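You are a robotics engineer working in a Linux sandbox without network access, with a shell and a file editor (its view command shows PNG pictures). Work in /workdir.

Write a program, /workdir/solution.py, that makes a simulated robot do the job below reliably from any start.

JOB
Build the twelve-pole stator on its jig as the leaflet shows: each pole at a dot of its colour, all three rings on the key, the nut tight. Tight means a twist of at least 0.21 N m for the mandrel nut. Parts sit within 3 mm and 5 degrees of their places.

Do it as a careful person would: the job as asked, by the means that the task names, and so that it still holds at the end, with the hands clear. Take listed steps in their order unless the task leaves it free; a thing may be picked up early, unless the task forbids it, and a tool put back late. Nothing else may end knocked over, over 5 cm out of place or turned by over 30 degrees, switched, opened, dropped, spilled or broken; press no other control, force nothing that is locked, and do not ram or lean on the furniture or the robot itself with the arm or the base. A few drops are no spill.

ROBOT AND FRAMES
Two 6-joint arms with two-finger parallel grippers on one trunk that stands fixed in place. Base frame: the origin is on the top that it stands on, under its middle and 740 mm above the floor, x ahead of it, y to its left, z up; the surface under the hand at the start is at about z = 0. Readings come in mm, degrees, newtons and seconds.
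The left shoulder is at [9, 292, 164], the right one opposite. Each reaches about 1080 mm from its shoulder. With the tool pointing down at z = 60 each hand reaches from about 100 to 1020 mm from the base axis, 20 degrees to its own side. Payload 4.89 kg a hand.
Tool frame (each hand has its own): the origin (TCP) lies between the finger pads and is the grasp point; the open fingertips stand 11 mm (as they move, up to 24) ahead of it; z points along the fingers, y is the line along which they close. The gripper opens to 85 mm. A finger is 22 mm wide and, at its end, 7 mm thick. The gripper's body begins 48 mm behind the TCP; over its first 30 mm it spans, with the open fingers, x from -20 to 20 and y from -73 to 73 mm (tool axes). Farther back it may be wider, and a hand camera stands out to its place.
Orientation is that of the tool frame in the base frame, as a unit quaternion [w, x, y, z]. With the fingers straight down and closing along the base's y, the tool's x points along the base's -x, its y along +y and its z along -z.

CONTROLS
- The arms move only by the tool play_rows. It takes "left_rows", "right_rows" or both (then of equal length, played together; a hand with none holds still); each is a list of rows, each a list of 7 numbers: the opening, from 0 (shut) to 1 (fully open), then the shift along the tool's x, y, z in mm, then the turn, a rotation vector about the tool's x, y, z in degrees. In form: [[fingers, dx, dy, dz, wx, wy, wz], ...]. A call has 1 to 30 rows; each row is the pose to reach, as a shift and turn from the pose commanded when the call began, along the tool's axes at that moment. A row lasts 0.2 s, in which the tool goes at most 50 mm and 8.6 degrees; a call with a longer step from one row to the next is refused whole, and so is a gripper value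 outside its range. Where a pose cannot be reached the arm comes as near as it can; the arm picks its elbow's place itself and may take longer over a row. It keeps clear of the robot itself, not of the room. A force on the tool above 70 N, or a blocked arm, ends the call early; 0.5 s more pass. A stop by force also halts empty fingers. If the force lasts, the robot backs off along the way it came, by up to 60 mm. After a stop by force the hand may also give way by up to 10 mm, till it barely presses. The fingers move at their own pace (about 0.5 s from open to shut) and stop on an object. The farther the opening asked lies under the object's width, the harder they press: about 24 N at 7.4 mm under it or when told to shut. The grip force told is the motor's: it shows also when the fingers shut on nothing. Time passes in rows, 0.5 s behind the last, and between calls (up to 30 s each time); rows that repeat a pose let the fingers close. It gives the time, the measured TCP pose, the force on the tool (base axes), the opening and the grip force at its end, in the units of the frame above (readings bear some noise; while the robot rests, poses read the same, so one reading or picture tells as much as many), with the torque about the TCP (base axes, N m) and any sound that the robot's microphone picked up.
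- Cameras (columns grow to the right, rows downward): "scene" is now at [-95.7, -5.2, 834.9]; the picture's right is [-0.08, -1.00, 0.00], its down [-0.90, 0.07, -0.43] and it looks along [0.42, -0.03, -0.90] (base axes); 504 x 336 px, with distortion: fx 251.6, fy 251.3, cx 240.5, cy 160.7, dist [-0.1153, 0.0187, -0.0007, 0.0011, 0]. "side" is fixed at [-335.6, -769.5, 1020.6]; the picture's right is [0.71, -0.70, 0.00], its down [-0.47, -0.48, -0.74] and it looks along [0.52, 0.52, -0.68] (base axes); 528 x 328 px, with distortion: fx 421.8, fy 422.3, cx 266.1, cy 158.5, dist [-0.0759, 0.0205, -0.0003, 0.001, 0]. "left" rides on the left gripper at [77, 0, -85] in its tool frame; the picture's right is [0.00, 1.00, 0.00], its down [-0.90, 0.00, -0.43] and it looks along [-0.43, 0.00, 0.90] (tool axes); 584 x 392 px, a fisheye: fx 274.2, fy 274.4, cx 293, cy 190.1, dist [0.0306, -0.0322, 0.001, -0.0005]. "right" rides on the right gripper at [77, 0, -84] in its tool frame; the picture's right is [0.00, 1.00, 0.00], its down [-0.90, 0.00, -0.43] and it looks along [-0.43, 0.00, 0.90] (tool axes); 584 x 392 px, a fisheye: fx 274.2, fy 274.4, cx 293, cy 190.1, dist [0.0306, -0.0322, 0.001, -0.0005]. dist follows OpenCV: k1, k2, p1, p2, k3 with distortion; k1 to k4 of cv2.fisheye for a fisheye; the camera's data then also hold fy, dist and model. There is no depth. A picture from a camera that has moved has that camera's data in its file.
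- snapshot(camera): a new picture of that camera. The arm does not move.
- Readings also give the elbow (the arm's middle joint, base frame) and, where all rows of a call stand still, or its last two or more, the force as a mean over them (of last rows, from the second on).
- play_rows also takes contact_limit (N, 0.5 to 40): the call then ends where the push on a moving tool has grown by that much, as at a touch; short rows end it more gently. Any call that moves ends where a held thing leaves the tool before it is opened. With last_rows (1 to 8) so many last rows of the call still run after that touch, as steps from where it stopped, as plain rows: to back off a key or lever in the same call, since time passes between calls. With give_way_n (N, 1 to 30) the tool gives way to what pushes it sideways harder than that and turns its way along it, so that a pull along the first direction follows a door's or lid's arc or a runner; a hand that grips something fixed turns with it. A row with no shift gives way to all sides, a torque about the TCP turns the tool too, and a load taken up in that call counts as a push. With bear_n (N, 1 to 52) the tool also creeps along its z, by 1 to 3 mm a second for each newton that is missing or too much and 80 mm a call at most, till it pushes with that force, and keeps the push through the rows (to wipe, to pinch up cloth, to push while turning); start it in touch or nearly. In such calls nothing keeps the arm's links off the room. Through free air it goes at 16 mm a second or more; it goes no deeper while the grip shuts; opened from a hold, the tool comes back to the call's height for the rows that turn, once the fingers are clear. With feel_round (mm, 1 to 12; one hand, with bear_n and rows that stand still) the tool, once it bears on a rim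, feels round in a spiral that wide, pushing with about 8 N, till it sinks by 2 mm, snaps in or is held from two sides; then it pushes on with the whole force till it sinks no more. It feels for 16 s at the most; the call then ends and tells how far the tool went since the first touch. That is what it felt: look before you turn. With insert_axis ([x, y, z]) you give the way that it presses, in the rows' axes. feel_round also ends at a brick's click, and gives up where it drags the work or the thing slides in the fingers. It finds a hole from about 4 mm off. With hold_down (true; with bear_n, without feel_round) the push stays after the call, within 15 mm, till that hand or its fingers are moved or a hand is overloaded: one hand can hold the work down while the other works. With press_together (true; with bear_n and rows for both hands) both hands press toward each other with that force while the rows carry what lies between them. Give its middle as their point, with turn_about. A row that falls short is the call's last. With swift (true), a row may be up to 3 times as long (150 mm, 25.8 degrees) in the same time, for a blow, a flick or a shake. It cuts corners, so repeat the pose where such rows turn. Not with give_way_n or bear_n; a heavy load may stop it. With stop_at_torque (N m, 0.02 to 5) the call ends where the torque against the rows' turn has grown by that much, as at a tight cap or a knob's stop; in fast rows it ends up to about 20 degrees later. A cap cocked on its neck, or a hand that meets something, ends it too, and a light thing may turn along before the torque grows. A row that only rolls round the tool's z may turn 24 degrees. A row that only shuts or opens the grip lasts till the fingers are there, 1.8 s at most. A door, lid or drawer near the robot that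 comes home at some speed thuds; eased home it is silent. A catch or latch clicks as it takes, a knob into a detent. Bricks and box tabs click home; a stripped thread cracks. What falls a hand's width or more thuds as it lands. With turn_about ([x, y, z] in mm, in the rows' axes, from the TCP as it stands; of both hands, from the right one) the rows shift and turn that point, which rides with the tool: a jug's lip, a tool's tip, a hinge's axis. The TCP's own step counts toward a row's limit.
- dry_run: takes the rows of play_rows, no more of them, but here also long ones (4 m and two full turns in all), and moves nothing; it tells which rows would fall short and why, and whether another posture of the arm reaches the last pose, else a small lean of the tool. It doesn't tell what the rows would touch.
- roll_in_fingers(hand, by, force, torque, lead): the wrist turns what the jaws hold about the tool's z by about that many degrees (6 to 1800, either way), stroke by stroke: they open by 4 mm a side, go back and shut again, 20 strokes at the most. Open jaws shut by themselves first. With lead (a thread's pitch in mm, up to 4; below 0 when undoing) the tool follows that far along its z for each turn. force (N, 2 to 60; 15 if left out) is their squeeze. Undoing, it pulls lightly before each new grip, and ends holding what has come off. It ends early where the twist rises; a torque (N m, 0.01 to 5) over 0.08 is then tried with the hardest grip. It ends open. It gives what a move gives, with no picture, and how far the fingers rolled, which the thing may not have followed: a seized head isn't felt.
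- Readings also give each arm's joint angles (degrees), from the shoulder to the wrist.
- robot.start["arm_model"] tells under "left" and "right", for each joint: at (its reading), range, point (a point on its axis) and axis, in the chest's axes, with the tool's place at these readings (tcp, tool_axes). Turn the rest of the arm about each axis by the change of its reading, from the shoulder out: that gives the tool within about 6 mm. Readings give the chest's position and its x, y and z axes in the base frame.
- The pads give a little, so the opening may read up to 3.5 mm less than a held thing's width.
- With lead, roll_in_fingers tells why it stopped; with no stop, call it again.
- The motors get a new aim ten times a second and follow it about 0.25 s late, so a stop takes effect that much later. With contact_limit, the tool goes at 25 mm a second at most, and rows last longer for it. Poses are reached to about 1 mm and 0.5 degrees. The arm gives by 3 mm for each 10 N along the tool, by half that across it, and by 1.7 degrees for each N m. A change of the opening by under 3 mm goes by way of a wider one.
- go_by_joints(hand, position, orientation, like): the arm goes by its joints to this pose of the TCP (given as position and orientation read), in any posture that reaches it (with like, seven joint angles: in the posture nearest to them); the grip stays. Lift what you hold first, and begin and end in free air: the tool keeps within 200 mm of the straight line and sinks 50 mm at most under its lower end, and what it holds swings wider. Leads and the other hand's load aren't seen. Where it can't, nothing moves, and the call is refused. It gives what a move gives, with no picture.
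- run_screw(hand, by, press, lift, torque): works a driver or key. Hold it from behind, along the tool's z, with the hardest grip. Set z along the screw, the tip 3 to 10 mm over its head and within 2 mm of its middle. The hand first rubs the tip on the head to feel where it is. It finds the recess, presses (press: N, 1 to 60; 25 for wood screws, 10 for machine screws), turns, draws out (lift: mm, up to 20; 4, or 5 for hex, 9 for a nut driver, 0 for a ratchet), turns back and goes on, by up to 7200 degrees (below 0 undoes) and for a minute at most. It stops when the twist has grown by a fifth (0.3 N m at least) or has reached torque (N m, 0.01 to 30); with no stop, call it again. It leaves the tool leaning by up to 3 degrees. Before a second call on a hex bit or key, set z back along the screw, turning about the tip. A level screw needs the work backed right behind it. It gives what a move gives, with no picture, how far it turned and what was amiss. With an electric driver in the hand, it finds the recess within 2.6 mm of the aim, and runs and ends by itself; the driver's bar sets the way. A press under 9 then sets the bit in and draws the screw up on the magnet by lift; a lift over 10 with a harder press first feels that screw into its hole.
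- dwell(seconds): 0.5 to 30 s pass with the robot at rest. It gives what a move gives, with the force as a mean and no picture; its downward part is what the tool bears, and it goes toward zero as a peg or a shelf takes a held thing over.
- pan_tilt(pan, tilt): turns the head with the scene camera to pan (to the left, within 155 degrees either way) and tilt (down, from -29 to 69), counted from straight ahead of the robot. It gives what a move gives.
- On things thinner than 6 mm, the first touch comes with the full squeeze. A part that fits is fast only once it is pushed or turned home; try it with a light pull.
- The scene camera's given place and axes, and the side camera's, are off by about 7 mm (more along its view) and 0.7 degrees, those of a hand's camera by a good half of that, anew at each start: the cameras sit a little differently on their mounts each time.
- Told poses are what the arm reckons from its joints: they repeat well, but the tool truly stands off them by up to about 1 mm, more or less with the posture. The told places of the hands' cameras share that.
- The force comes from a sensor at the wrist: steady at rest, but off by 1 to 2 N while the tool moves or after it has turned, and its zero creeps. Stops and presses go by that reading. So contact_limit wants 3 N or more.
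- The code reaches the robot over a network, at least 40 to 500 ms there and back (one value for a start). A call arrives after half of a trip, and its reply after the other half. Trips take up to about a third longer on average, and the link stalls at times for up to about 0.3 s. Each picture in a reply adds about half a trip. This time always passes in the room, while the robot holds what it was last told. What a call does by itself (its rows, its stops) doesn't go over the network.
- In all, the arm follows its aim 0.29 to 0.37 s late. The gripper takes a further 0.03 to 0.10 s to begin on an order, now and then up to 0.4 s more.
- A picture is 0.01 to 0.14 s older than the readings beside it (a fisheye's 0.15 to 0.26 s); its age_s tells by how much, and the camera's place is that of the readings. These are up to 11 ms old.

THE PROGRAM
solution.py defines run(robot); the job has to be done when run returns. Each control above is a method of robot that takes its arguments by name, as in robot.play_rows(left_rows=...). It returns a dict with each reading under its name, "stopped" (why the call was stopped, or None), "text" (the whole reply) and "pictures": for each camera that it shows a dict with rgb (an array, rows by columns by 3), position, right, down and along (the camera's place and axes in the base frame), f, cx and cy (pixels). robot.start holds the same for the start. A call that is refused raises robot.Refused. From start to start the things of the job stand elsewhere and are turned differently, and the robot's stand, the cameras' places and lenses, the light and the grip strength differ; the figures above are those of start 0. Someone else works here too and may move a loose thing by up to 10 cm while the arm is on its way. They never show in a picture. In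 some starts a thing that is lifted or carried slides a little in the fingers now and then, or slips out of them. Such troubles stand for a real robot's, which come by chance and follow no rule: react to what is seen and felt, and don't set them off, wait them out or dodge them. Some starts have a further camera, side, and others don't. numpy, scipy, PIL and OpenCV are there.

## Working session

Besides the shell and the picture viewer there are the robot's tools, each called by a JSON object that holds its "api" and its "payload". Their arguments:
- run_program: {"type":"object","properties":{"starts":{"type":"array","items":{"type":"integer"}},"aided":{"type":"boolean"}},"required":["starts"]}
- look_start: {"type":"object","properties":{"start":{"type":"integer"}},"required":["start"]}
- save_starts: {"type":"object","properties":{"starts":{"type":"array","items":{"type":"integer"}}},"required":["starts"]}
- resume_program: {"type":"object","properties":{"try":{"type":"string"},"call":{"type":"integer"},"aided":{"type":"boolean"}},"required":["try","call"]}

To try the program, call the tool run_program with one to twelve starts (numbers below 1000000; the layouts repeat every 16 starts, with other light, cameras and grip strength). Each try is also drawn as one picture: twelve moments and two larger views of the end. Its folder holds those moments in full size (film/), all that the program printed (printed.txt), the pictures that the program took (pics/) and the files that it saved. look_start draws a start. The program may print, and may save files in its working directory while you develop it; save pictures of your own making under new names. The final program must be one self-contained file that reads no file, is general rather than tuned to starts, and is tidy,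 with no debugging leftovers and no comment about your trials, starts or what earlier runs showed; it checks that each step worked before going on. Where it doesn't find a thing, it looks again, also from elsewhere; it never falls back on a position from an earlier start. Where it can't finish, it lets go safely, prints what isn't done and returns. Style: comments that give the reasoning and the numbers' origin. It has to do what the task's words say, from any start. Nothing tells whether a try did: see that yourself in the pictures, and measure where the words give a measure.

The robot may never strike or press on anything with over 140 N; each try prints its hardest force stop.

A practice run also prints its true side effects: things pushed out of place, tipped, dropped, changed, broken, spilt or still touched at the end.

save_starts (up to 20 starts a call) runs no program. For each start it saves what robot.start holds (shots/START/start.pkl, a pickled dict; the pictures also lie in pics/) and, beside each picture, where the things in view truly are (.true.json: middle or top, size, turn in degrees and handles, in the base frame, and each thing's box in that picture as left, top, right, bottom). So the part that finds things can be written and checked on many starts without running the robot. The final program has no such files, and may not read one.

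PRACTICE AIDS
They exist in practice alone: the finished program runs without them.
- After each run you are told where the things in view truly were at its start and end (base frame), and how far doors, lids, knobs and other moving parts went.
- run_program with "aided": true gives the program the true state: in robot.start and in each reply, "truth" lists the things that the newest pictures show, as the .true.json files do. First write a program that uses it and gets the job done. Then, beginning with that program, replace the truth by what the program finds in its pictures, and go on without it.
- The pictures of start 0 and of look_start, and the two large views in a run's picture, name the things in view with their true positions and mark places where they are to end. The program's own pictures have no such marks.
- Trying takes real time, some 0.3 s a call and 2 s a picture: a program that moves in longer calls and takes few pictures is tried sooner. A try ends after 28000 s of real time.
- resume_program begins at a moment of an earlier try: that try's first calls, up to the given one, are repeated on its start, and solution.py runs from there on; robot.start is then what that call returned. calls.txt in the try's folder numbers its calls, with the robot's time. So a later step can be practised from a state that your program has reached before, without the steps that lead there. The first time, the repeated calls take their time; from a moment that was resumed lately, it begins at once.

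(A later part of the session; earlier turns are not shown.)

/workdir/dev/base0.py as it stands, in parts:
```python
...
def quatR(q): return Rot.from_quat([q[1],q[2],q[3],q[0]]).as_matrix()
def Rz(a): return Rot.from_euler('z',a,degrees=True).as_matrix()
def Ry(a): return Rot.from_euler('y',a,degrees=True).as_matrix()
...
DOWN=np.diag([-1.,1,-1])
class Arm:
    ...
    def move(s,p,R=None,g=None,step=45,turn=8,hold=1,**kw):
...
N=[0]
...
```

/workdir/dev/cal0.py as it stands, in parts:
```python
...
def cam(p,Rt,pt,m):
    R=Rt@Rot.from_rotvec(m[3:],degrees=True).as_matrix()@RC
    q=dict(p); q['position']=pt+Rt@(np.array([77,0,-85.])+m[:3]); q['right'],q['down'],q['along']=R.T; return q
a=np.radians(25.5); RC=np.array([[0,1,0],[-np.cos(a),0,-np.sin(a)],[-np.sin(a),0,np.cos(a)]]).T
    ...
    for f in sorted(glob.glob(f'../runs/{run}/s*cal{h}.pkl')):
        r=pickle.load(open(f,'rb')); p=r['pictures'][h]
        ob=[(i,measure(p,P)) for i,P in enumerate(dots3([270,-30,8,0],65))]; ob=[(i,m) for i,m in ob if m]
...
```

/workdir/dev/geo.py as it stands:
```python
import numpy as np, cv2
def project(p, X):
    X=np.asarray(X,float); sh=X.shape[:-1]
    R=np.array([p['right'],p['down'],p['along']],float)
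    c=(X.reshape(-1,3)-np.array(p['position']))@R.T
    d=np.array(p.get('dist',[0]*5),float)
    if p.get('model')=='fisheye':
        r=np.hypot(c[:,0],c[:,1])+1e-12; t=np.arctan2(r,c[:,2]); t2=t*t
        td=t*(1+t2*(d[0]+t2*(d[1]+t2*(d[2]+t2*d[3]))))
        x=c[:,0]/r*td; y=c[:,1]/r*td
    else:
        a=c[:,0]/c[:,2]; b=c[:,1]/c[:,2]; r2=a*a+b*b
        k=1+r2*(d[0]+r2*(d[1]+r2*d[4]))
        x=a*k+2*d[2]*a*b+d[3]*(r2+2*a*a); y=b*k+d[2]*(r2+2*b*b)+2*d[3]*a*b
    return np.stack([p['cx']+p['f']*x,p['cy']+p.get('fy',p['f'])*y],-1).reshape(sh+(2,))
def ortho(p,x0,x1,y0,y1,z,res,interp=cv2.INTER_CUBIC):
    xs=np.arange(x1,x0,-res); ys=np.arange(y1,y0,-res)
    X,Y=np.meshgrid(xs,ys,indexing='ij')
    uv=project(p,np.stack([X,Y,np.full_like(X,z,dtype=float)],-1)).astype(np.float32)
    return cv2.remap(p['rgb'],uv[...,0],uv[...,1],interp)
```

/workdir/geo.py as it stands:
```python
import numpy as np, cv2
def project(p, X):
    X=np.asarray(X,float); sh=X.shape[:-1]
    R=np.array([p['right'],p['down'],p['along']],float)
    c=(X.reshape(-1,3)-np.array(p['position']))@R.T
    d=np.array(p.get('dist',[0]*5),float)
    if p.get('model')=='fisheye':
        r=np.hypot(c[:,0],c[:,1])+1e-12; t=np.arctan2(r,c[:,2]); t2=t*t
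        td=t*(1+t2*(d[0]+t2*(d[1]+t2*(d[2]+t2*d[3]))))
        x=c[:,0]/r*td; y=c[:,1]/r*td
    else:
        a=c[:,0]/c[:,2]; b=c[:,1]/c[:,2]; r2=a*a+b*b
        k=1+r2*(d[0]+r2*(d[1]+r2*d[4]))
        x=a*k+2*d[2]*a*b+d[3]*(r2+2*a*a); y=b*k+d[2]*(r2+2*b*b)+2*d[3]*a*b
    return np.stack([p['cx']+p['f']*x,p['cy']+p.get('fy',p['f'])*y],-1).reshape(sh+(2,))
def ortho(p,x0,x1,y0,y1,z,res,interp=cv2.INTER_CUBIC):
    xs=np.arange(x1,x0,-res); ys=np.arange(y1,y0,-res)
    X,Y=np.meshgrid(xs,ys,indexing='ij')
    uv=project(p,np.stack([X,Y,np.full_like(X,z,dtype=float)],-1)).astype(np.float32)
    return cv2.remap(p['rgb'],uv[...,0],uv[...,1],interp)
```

```bash
cd /workdir
cat dev/base0.py > solution.py; cat >> solution.py <<'E'
def snap2(robot,A,r,tag):
    q=robot.snapshot(camera=A); q['reading']={k:v for k,v in r.items() if k not in('pictures','truth')}
    pickle.dump(q,open(f's{N[0]:03d}_{tag}.pkl','wb')); N[0]+=1
def tip(w): return 24.4-57*(1-np.sqrt(1-((w/2-5)/57)**2))
def run(robot):
    L=Arm(robot,'left'); A=Arm(robot,'right')
    def grab(A,xy,yaw,w,zt,tag):
        R=Rz(yaw)@DOWN
        A.move([*xy,150],R,g=min(1,(w+16)/85)); r=A.move([*xy,zt+tip(w)+25],hold=2); snap2(robot,A.h,r,tag+'pre')
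        r=A.move([*xy,zt+tip(w)],contact_limit=8,hold=2)
        r=A.move(A.p,g=0,hold=4); print(tag,r[A.h+'_width'],r[A.h+'_grasp_force'],r[A.h+'_wrist_force']); snap2(robot,A.h,r,tag+'shut')
        r=A.move([*xy,150],hold=2); snap2(robot,A.h,r,tag+'held')
    def put(A,xy,yaw,w,zt):
        A.move([*xy,150],Rz(yaw)@DOWN); A.move([*xy,zt+tip(w)+10]); A.move([*xy,zt+tip(w)],contact_limit=6); A.move(A.p,g=min(1,(w+16)/85),hold=3); A.move([*xy,150])
    grab(L,(316,361),-37,58,4,'hubL'); put(L,(400,60),-37,58,4)
    L.move([400,0,300],Rz(135)@DOWN); L.move([400,0,250],Rz(135)@DOWN@Ry(90))
    O=np.array([407,-7,315.])
    for tag,xy,yaw,w,zt,zc in (('pole',(298,-254),88,21,38,25),('hub',(400,60),-37,58,12,10),('flange',(419,-71),0,35,8,9),('star',(428,-178),15,56,3,5),('term',(492,-301),78,56,2,6),('nut',(378,-404),0,30,14,12)):
        A.move([420,-250,200]); grab(A,xy,yaw,w,zt,tag)
        up=np.array([0,0,zt+tip(w)-zc])
        A.move([420,-250,150]); A.move([480,-120,340],Rz(-45)@DOWN)
        for y,dz in ((-45,10),(45,10),(-135,10),(0,10),(-45,35)) if tag=='pole' else ((-45,10),(-45,35)):
            A.move(O+up+[60,-60,dz]); A.move(A.p,Rz(y+180)@DOWN if False else Rz(y)@DOWN)
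            r=A.move(O+up+[0,0,dz],hold=2); snap2(robot,'left',r,tag+'side')
        R=Rz(-45)@DOWN@Ry(60); A.move(O+up+[60,-60,10]); A.move(O+[60,-60,10]-R[:,2]*up[2],R)
        r=A.move(O+[0,0,5]-R[:,2]*up[2],hold=2); snap2(robot,'left',r,tag+'under')
        A.move(A.p+[60,-60,0]); A.move([480,-120,340],Rz(-45)@DOWN); A.move([420,-250,150])
        put(A,xy,yaw,w,zt)
    A.move([420,-250,150]); A.move([520,-120,300],Rz(-45)@DOWN)
    for y,g in ((-45,.25),(-45,.7),(45,.25)):
        r=A.move([480,-80,270],Rz(y)@DOWN,g=g,hold=4); snap2(robot,'left',r,'grip')
E
python3 - <<'E'
s=open('/workdir/solution.py').read()
s=s.replace("put(L,(400,60),-37,58,4)","put(L,(400,60),-37,58,4); L.move([400,300,300])\n    for xy,to,yaw,w,zt in (((400,60),(400,-280),-37,58,4),((419,-71),(480,-400),0,35,8)):\n        grab(A,xy,yaw,w,zt,'mv'); put(A,to,yaw,w,zt)")
s=s.replace("('hub',(400,60)","('hub',(400,-280)").replace("('flange',(419,-71)","('flange',(480,-400)")
open('/workdir/solution.py','w').write(s)
import pickle,sys; sys.path.insert(0,'/workdir/dev')
from cal0 import *
x,V=pickle.load(open('/workdir/dev/cal_003_start0_right.pkl','rb'))
p=pickle.load(open('/workdir/runs/002_start0/s025_nut.pkl','rb'))['pictures']['right']
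Rt=np.array([p['right'],p['down'],p['along']]).T@RC.T; q=cam(p,Rt,p['position']-Rt@np.array([77,0,-85.]),x[5:])
n=least_squares(lambda y:project(q,[*y,24])-[223+210/3.4-.5,120+(1148-952)/3.4-.5],[380,-400]).x; print(n)
open('/workdir/solution.py','w').write(s.replace('(378,-404)',f'({n[0]-.6:.1f},{n[1]:.1f})'))
E
```

```text
[ 376.14 -399.4 ]
```

{"api": "run_program", "payload": {"starts": [0], "aided": true}}

```text
start 0: the program ran to its end; ended at 391 s after 248 calls; force stops 4, the hardest at 86 N; side effects: none; picture: runs/004_start0/film.png
truly, at the start (base frame, mm): slotted hub middle [316.0, 361.0, 10.0], turned -127.0 degrees; red pole middle [299.0, -254.0, 25.0], turned 178.0 degrees; yellow pole middle [292.0, 255.0, 25.0], turned -150.0 degrees; blue pole middle [266.0, 155.0, 25.0], turned -82.0 degrees; red pole middle [131.0, -134.0, 21.0], turned -60.0 degrees; yellow pole middle [283.0, 92.0, 21.0], turned 84.0 degrees; blue pole middle [256.0, -309.0, 25.0], turned -157.0 degrees; red pole middle [126.0, -55.0, 21.0], turned -47.0 degrees; yellow pole middle [307.0, 205.0, 25.0], turned -180.0 degrees; blue pole middle [299.0, -429.0, 21.0], turned 113.0 degrees; red pole middle [94.0, 266.0, 21.0], turned -90.0 degrees; yellow pole middle [175.0, -268.0, 21.0], turned -118.0 degrees; blue pole middle [312.0, -200.0, 25.0], turned 8.0 degrees; locking flange middle [419.0, -71.0, 9.0], turned -124.0 degrees; star ring middle [428.0, -178.0, 5.0], turned -104.0 degrees; terminal ring middle [492.0, -301.0, 9.0], turned 168.0 degrees
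truly, at the end (base frame, mm): slotted hub middle [416.0, -260.0, 10.0], turned -128.0 degrees; red pole middle [366.0, 19.0, 15.0], turned 41.0 degrees; yellow pole middle [292.0, 255.0, 25.0], turned -150.0 degrees; blue pole middle [266.0, 155.0, 25.0], turned -82.0 degrees; red pole middle [131.0, -134.0, 21.0], turned -60.0 degrees; yellow pole middle [283.0, 92.0, 21.0], turned 84.0 degrees; blue pole middle [256.0, -309.0, 25.0], turned -157.0 degrees; red pole middle [126.0, -55.0, 21.0], turned -47.0 degrees; yellow pole middle [307.0, 205.0, 25.0], turned -180.0 degrees; blue pole middle [299.0, -429.0, 21.0], turned 113.0 degrees; red pole middle [94.0, 266.0, 21.0], turned -90.0 degrees; yellow pole middle [175.0, -268.0, 21.0], turned -118.0 degrees; blue pole middle [312.0, -200.0, 25.0], turned 8.0 degrees; locking flange middle [480.0, -400.0, 9.0], turned -124.0 degrees; star ring middle [427.0, -178.0, 5.0], turned -104.0 degrees; terminal ring middle [491.0, -301.0, 9.0], turned 168.0 degrees
-263.9, 154.8]
right_orientation: [-0.003, 0.319, 0.948, 0.005]
right_wrist_force: [0.7, 0.4, -0.3]
right_moment: [-0.05, 0.11, 0.0]
right_width: 0.0
right_grasp_force: 20.1
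right_joint angles: [3.1, -13.2, 0.0, 130.7, 117.4, 89.3, 40.3]
right_elbow: [-37.1, -417.9, 577.9]
right joints allow a turn about the tool's z of: [130.0, -210.0]
chest position: [-0.0, 0.1, 163.9]
chest axes: [[1.0, 0.0, 0.0], [0.0, 1.0, 0.0], [0.0, 0.0, 1.0]]
head pan, tilt: [-4.6, 64.8]
stops so far: 4, the hardest at 86 N
off [ 1.9        16.4         5.29893618] t: 183.4
left_position: [386.5, -28.6, 218.5]
left_orientation: [0.226, 0.686, -0.325, 0.61]
left_wrist_force: [-4.2, -3.1, -4.4]
left_moment: [-0.41, -0.65, 0.65]
left_width: 85.1
left_grasp_force: 0.1
left_joint angles: [35.4, 27.6, 0.0, 140.9, 249.6, 79.8, 173.4]
left_elbow: [216.1, 300.0, 540.8]
right_position: [401.9, -263.6, 46.4]
right_orientation: [-0.003, 0.319, 0.948, 0.005]
right_wrist_force: [-0.3, 0.3, -0.2]
right_moment: [-0.03, -0.04, 0.01]
right_width: 0.0
right_grasp_force: 19.7
right_joint angles: [3.2, -0.2, 0.0, 140.2, 139.9, 89.3, 40.5]
right_elbow: [58.0, -413.3, 588.9]
right joints allow a turn about the tool's z of: [130.0, -210.0]
chest position: [-0.0, 0.1, 163.9]
chest axes: [[1.0, 0.0, 0.0], [0.0, 1.0, 0.0], [0.0, 0.0, 1.0]]
head pan, tilt: [-4.6, 64.8]
stops so far: 4, the hardest at 86 N
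STOP t: 184.6
left_position: [386.5, -28.6, 218.5]
left_orientation: [0.226, 0.686, -0.325, 0.61]
left_wrist_force: [-4.2, -3.1, -4.1]
left_moment: [-0.39, -0.63, 0.65]
left_width: 85.1
left_grasp_force: 0.0
left_joint angles: [35.4, 27.6, 0.0, 140.9, 249.6, 79.8, 173.4]
left_elbow: [216.1, 300.0, 540.8]
right_position: [402.0, -263.8, 44.2]
right_orientation: [-0.003, 0.319, 0.948, 0.005]
right_wrist_force: [0.1, -0.3, 0.9]
right_moment: [0.05, -0.05, 0.01]
right_width: 0.0
right_grasp_force: 19.2
right_joint angles: [3.2, 0.2, 0.0, 140.4, 140.5, 89.3, 40.5]
right_elbow: [61.1, -413.0, 589.1]
right joints allow a turn about the tool's z of: [130.0, -210.0]
chest position: [-0.0, 0.1, 163.9]
chest axes: [[1.0, 0.0, 0.0], [0.0, 1.0, 0.0], [0.0, 0.0, 1.0]]
head pan, tilt: [-4.6, 64.8]
stops so far: 4, the hardest at 86 N
stopped in row 2 (right hand): the force on the tool changed by as much as was asked; the commanded pose now lies on the row's line, as far along as the tool got
flange 33.9 23.5 [-0.5, 0.2, -0.5]
star 54.1 23.7 [-0.8, -0.3, -0.3]
term 56.8 23.5 [0.1, 0.0, -0.7]
nut 29.6 23.5 [0.2, -0.4, 0.0]
```

```bash
cd /workdir; grep -vE "^(left_|right_|chest|head|.* joints allow|stops so)" runs/004*/printed.txt | cut -c1-230 | head -50
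```

```text
hubL 57.9 23.5 [-1.3, -0.6, 3.2]
STOP t: 17.2
stopped in row 2 (left hand): the force on the tool changed by as much as was asked; the commanded pose now lies on the row's line, as far along as the tool got
mv 57.9 23.6 [0.2, -0.6, -0.5]
mv 33.9 23.6 [0.1, -0.5, -0.2]
off [1.4 2.  4.8] t: 72.6
left hand out of reach, approached as far as the arm can: row 12 (row 12: joint 6 at its end (1 is at the shoulder); short by 5.0 mm and 9.0 degrees)
pole 20.8 23.9 [-0.5, 0.5, -0.1]
off [26.8        20.3        -0.43402859] t: 111.2
off [ 68.3        -60.7         -0.23402859] t: 114.9
right hand out of reach, approached as far as the arm can: row 1 (row 1: joint 6 at its end (1 is at the shoulder); short by 33.0 mm and 1.0 degrees)
off [-70.2         33.2         -0.83402859] t: 116.6
off [-70.3         33.3         -0.93402859] t: 118.8
off [ 6.76000000e+01 -6.05000000e+01 -3.40285896e-02] t: 120.4
off [-69.5         32.7         -0.73402859] t: 122.1
off [-122.03985553   68.43985553   -0.96701429] t: 124.7
off [ 15.76014447 -25.06014447  -0.66701429] t: 126.3
off [-121.83985553   67.33985553    0.23298571] t: 128.0
off [-114.6  130.6   -1.4] t: 130.6
STOP t: 132.0
stopped in row 4 (left hand): the force on the tool passed its limit at 80 N (the readings are from after the stop); the commanded pose is now the measured one
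STOP t: 133.5
stopped in row 4 (left hand): the force on the tool passed its limit at 79 N (the readings are from after the stop) (hand on the other arm); the commanded pose is now the measured one
STOP t: 134.8
stopped in row 3 (left hand): the force on the tool passed its limit at 82 N (the readings are from after the stop); the commanded pose is now the measured one
STOP t: 136.1
heard: thud
stopped in row 1 (right hand): the force on the tool changed by as much as was asked (hand on the other arm); the commanded pose now lies on the row's line, as far along as the tool got
STOP t: 139.2
stopped in row 4 (left hand): the force on the tool passed its limit at 86 N (the readings are from after the stop) (hand on the other arm); the commanded pose is now the measured one
off [ 2.3 14.9  5.1] t: 141.0
off [ 2.3 15.5  4.7] t: 146.6
off [ 1.8        16.7         4.99893618] t: 148.4
off [ 2.2        16.6         4.79893618] t: 150.9
off [ 4.         17.3        12.79893618] t: 153.3
hub 0.0 18.8 [-0.3, 2.8, 20.5]
off [ 2.1 15.8  4.9] t: 155.4
off [ 2.4 16.   4.8] t: 156.9
off [ 2.1 14.3  6.6] t: 159.2
off [ 2.1        13.1         6.49893618] t: 160.6
off [ 2.2        12.9         6.59893618] t: 161.8
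off [ 1.7        13.5         7.89893618] t: 163.4
off [ 2.2        13.3         7.29893618] t: 165.1
off [ 2.1        13.6         7.29893618] t: 166.3
off [ 1.5        13.          7.99893618] t: 167.9
off [ 2.2        13.4         7.29893618] t: 169.6
off [ 2.27829015 13.52170985  6.54946809] t: 172.2
off [ 1.97829015 14.12170985  7.64946809] t: 173.8
off [ 1.97829015 13.72170985  7.34946809] t: 175.5
off [ 1.9 13.6  6.6] t: 178.1
```

View /workdir/runs/004_start0/film.png

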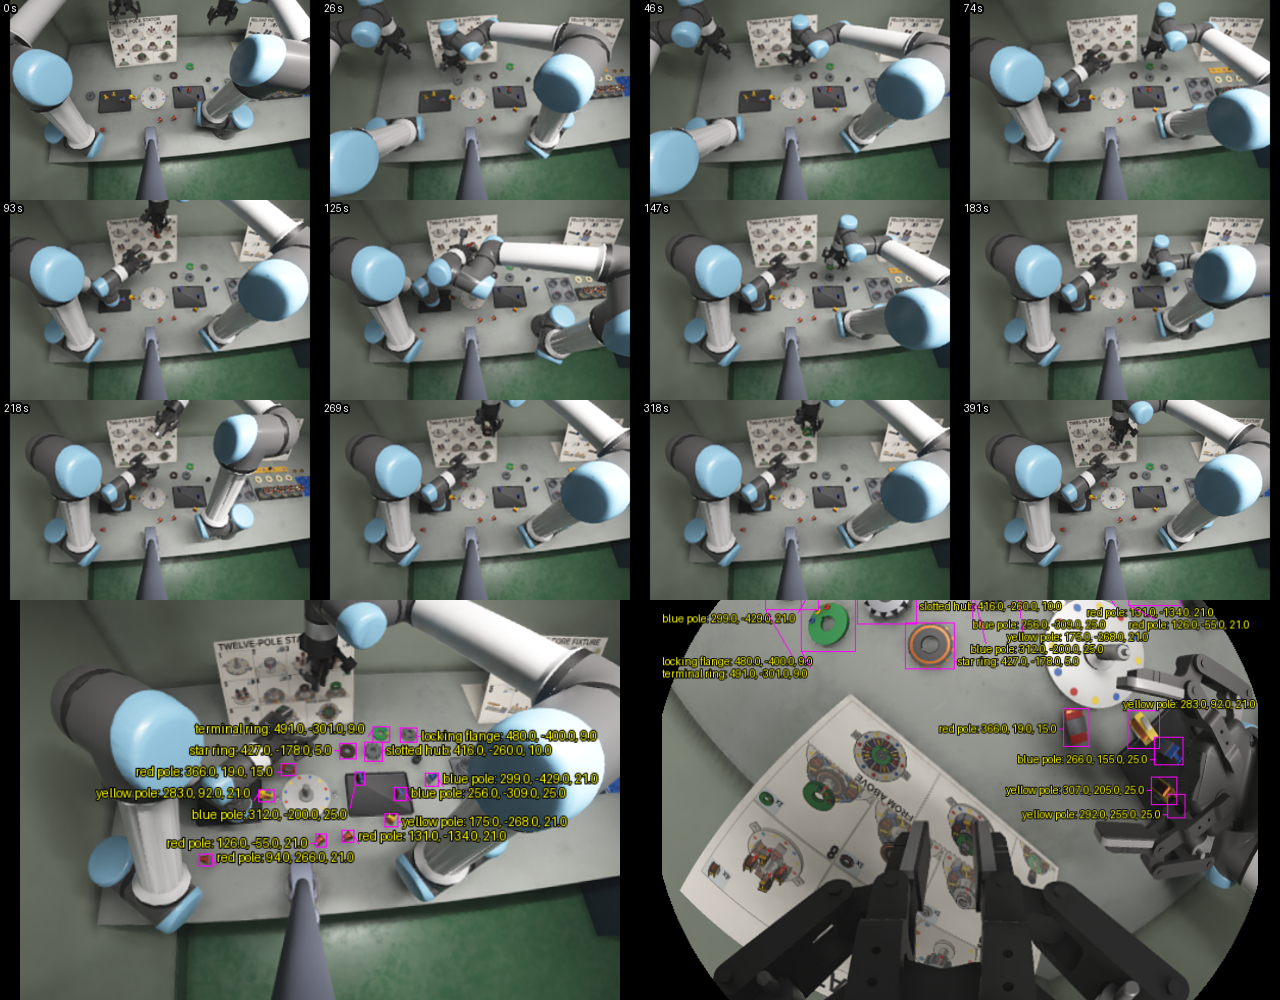

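```bash
cd /workdir/dev; ls ../runs/004_start0/*.pkl | xargs -n1 basename | tr '\n' ' '; cat > v4.py <<'E'
from cal0 import *
o=[]
for f in sorted(glob.glob('../runs/004_start0/s*.pkl')):
    if not any(k in f for k in('side','under','grip')) or 'hub' in f: continue
    r=pickle.load(open(f,'rb')); p=r['pictures']['left']; rd=r['reading']
    X=np.array(rd['right_position'])+quatR(rd['right_orientation'])[:,2]*(30 if 'grip' not in f else -40)
    z=X-p['position']; d=np.linalg.norm(z); z/=d; x=np.cross(z,[0,0,1.]); x/=np.linalg.norm(x); y=np.cross(z,x)
    g=np.linspace(-1,1,380)*(38 if 'grip' not in f else 110); A,B=np.meshgrid(g,g)
    c=project(p,X)
    if not(0<c[0]<584 and 0<c[1]<392): continue
    uv=project(p,X+A[...,None]*x+B[...,None]*y).astype(np.float32)
    im=cv2.remap(p['rgb'],uv[...,0],uv[...,1],cv2.INTER_CUBIC); im=(255*(im/255)**.7).astype(np.uint8)
    cv2.putText(im,f.split('/')[-1][:-4]+' %d'%d,(5,18),0,.6,(255,0,255),1); o.append(im)
while len(o)%5: o.append(o[0]*0)
cv2.imwrite('../pics/a.png',np.vstack([np.hstack(o[i:i+5]) for i in range(0,len(o),5)])[...,::-1])
E
python3 v4.py
```

```text
s000_hubLpre.pkl s001_hubLshut.pkl s002_hubLheld.pkl s003_mvpre.pkl s004_mvshut.pkl s005_mvheld.pkl s006_mvpre.pkl s007_mvshut.pkl s008_mvheld.pkl s009_polepre.pkl s010_poleshut.pkl s011_poleheld.pkl s012_poleside.pkl s013_poleside.pkl s014_poleside.pkl s015_poleside.pkl s016_poleside.pkl s017_poleunder.pkl s018_hubpre.pkl s019_hubshut.pkl s020_hubheld.pkl s021_hubside.pkl s022_hubside.pkl s023_hubunder.pkl s024_flangepre.pkl s025_flangeshut.pkl s026_flangeheld.pkl s027_flangeside.pkl s028_flangeside.pkl s029_flangeunder.pkl s030_starpre.pkl s031_starshut.pkl s032_starheld.pkl s033_starside.pkl s034_starside.pkl s035_starunder.pkl s036_termpre.pkl s037_termshut.pkl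 s038_termheld.pkl s039_termside.pkl s040_termside.pkl s041_termunder.pkl s042_nutpre.pkl s043_nutshut.pkl s044_nutheld.pkl s045_nutside.pkl s046_nutside.pkl s047_nutunder.pkl s048_grip.pkl s049_grip.pkl s050_grip.pkl 
```

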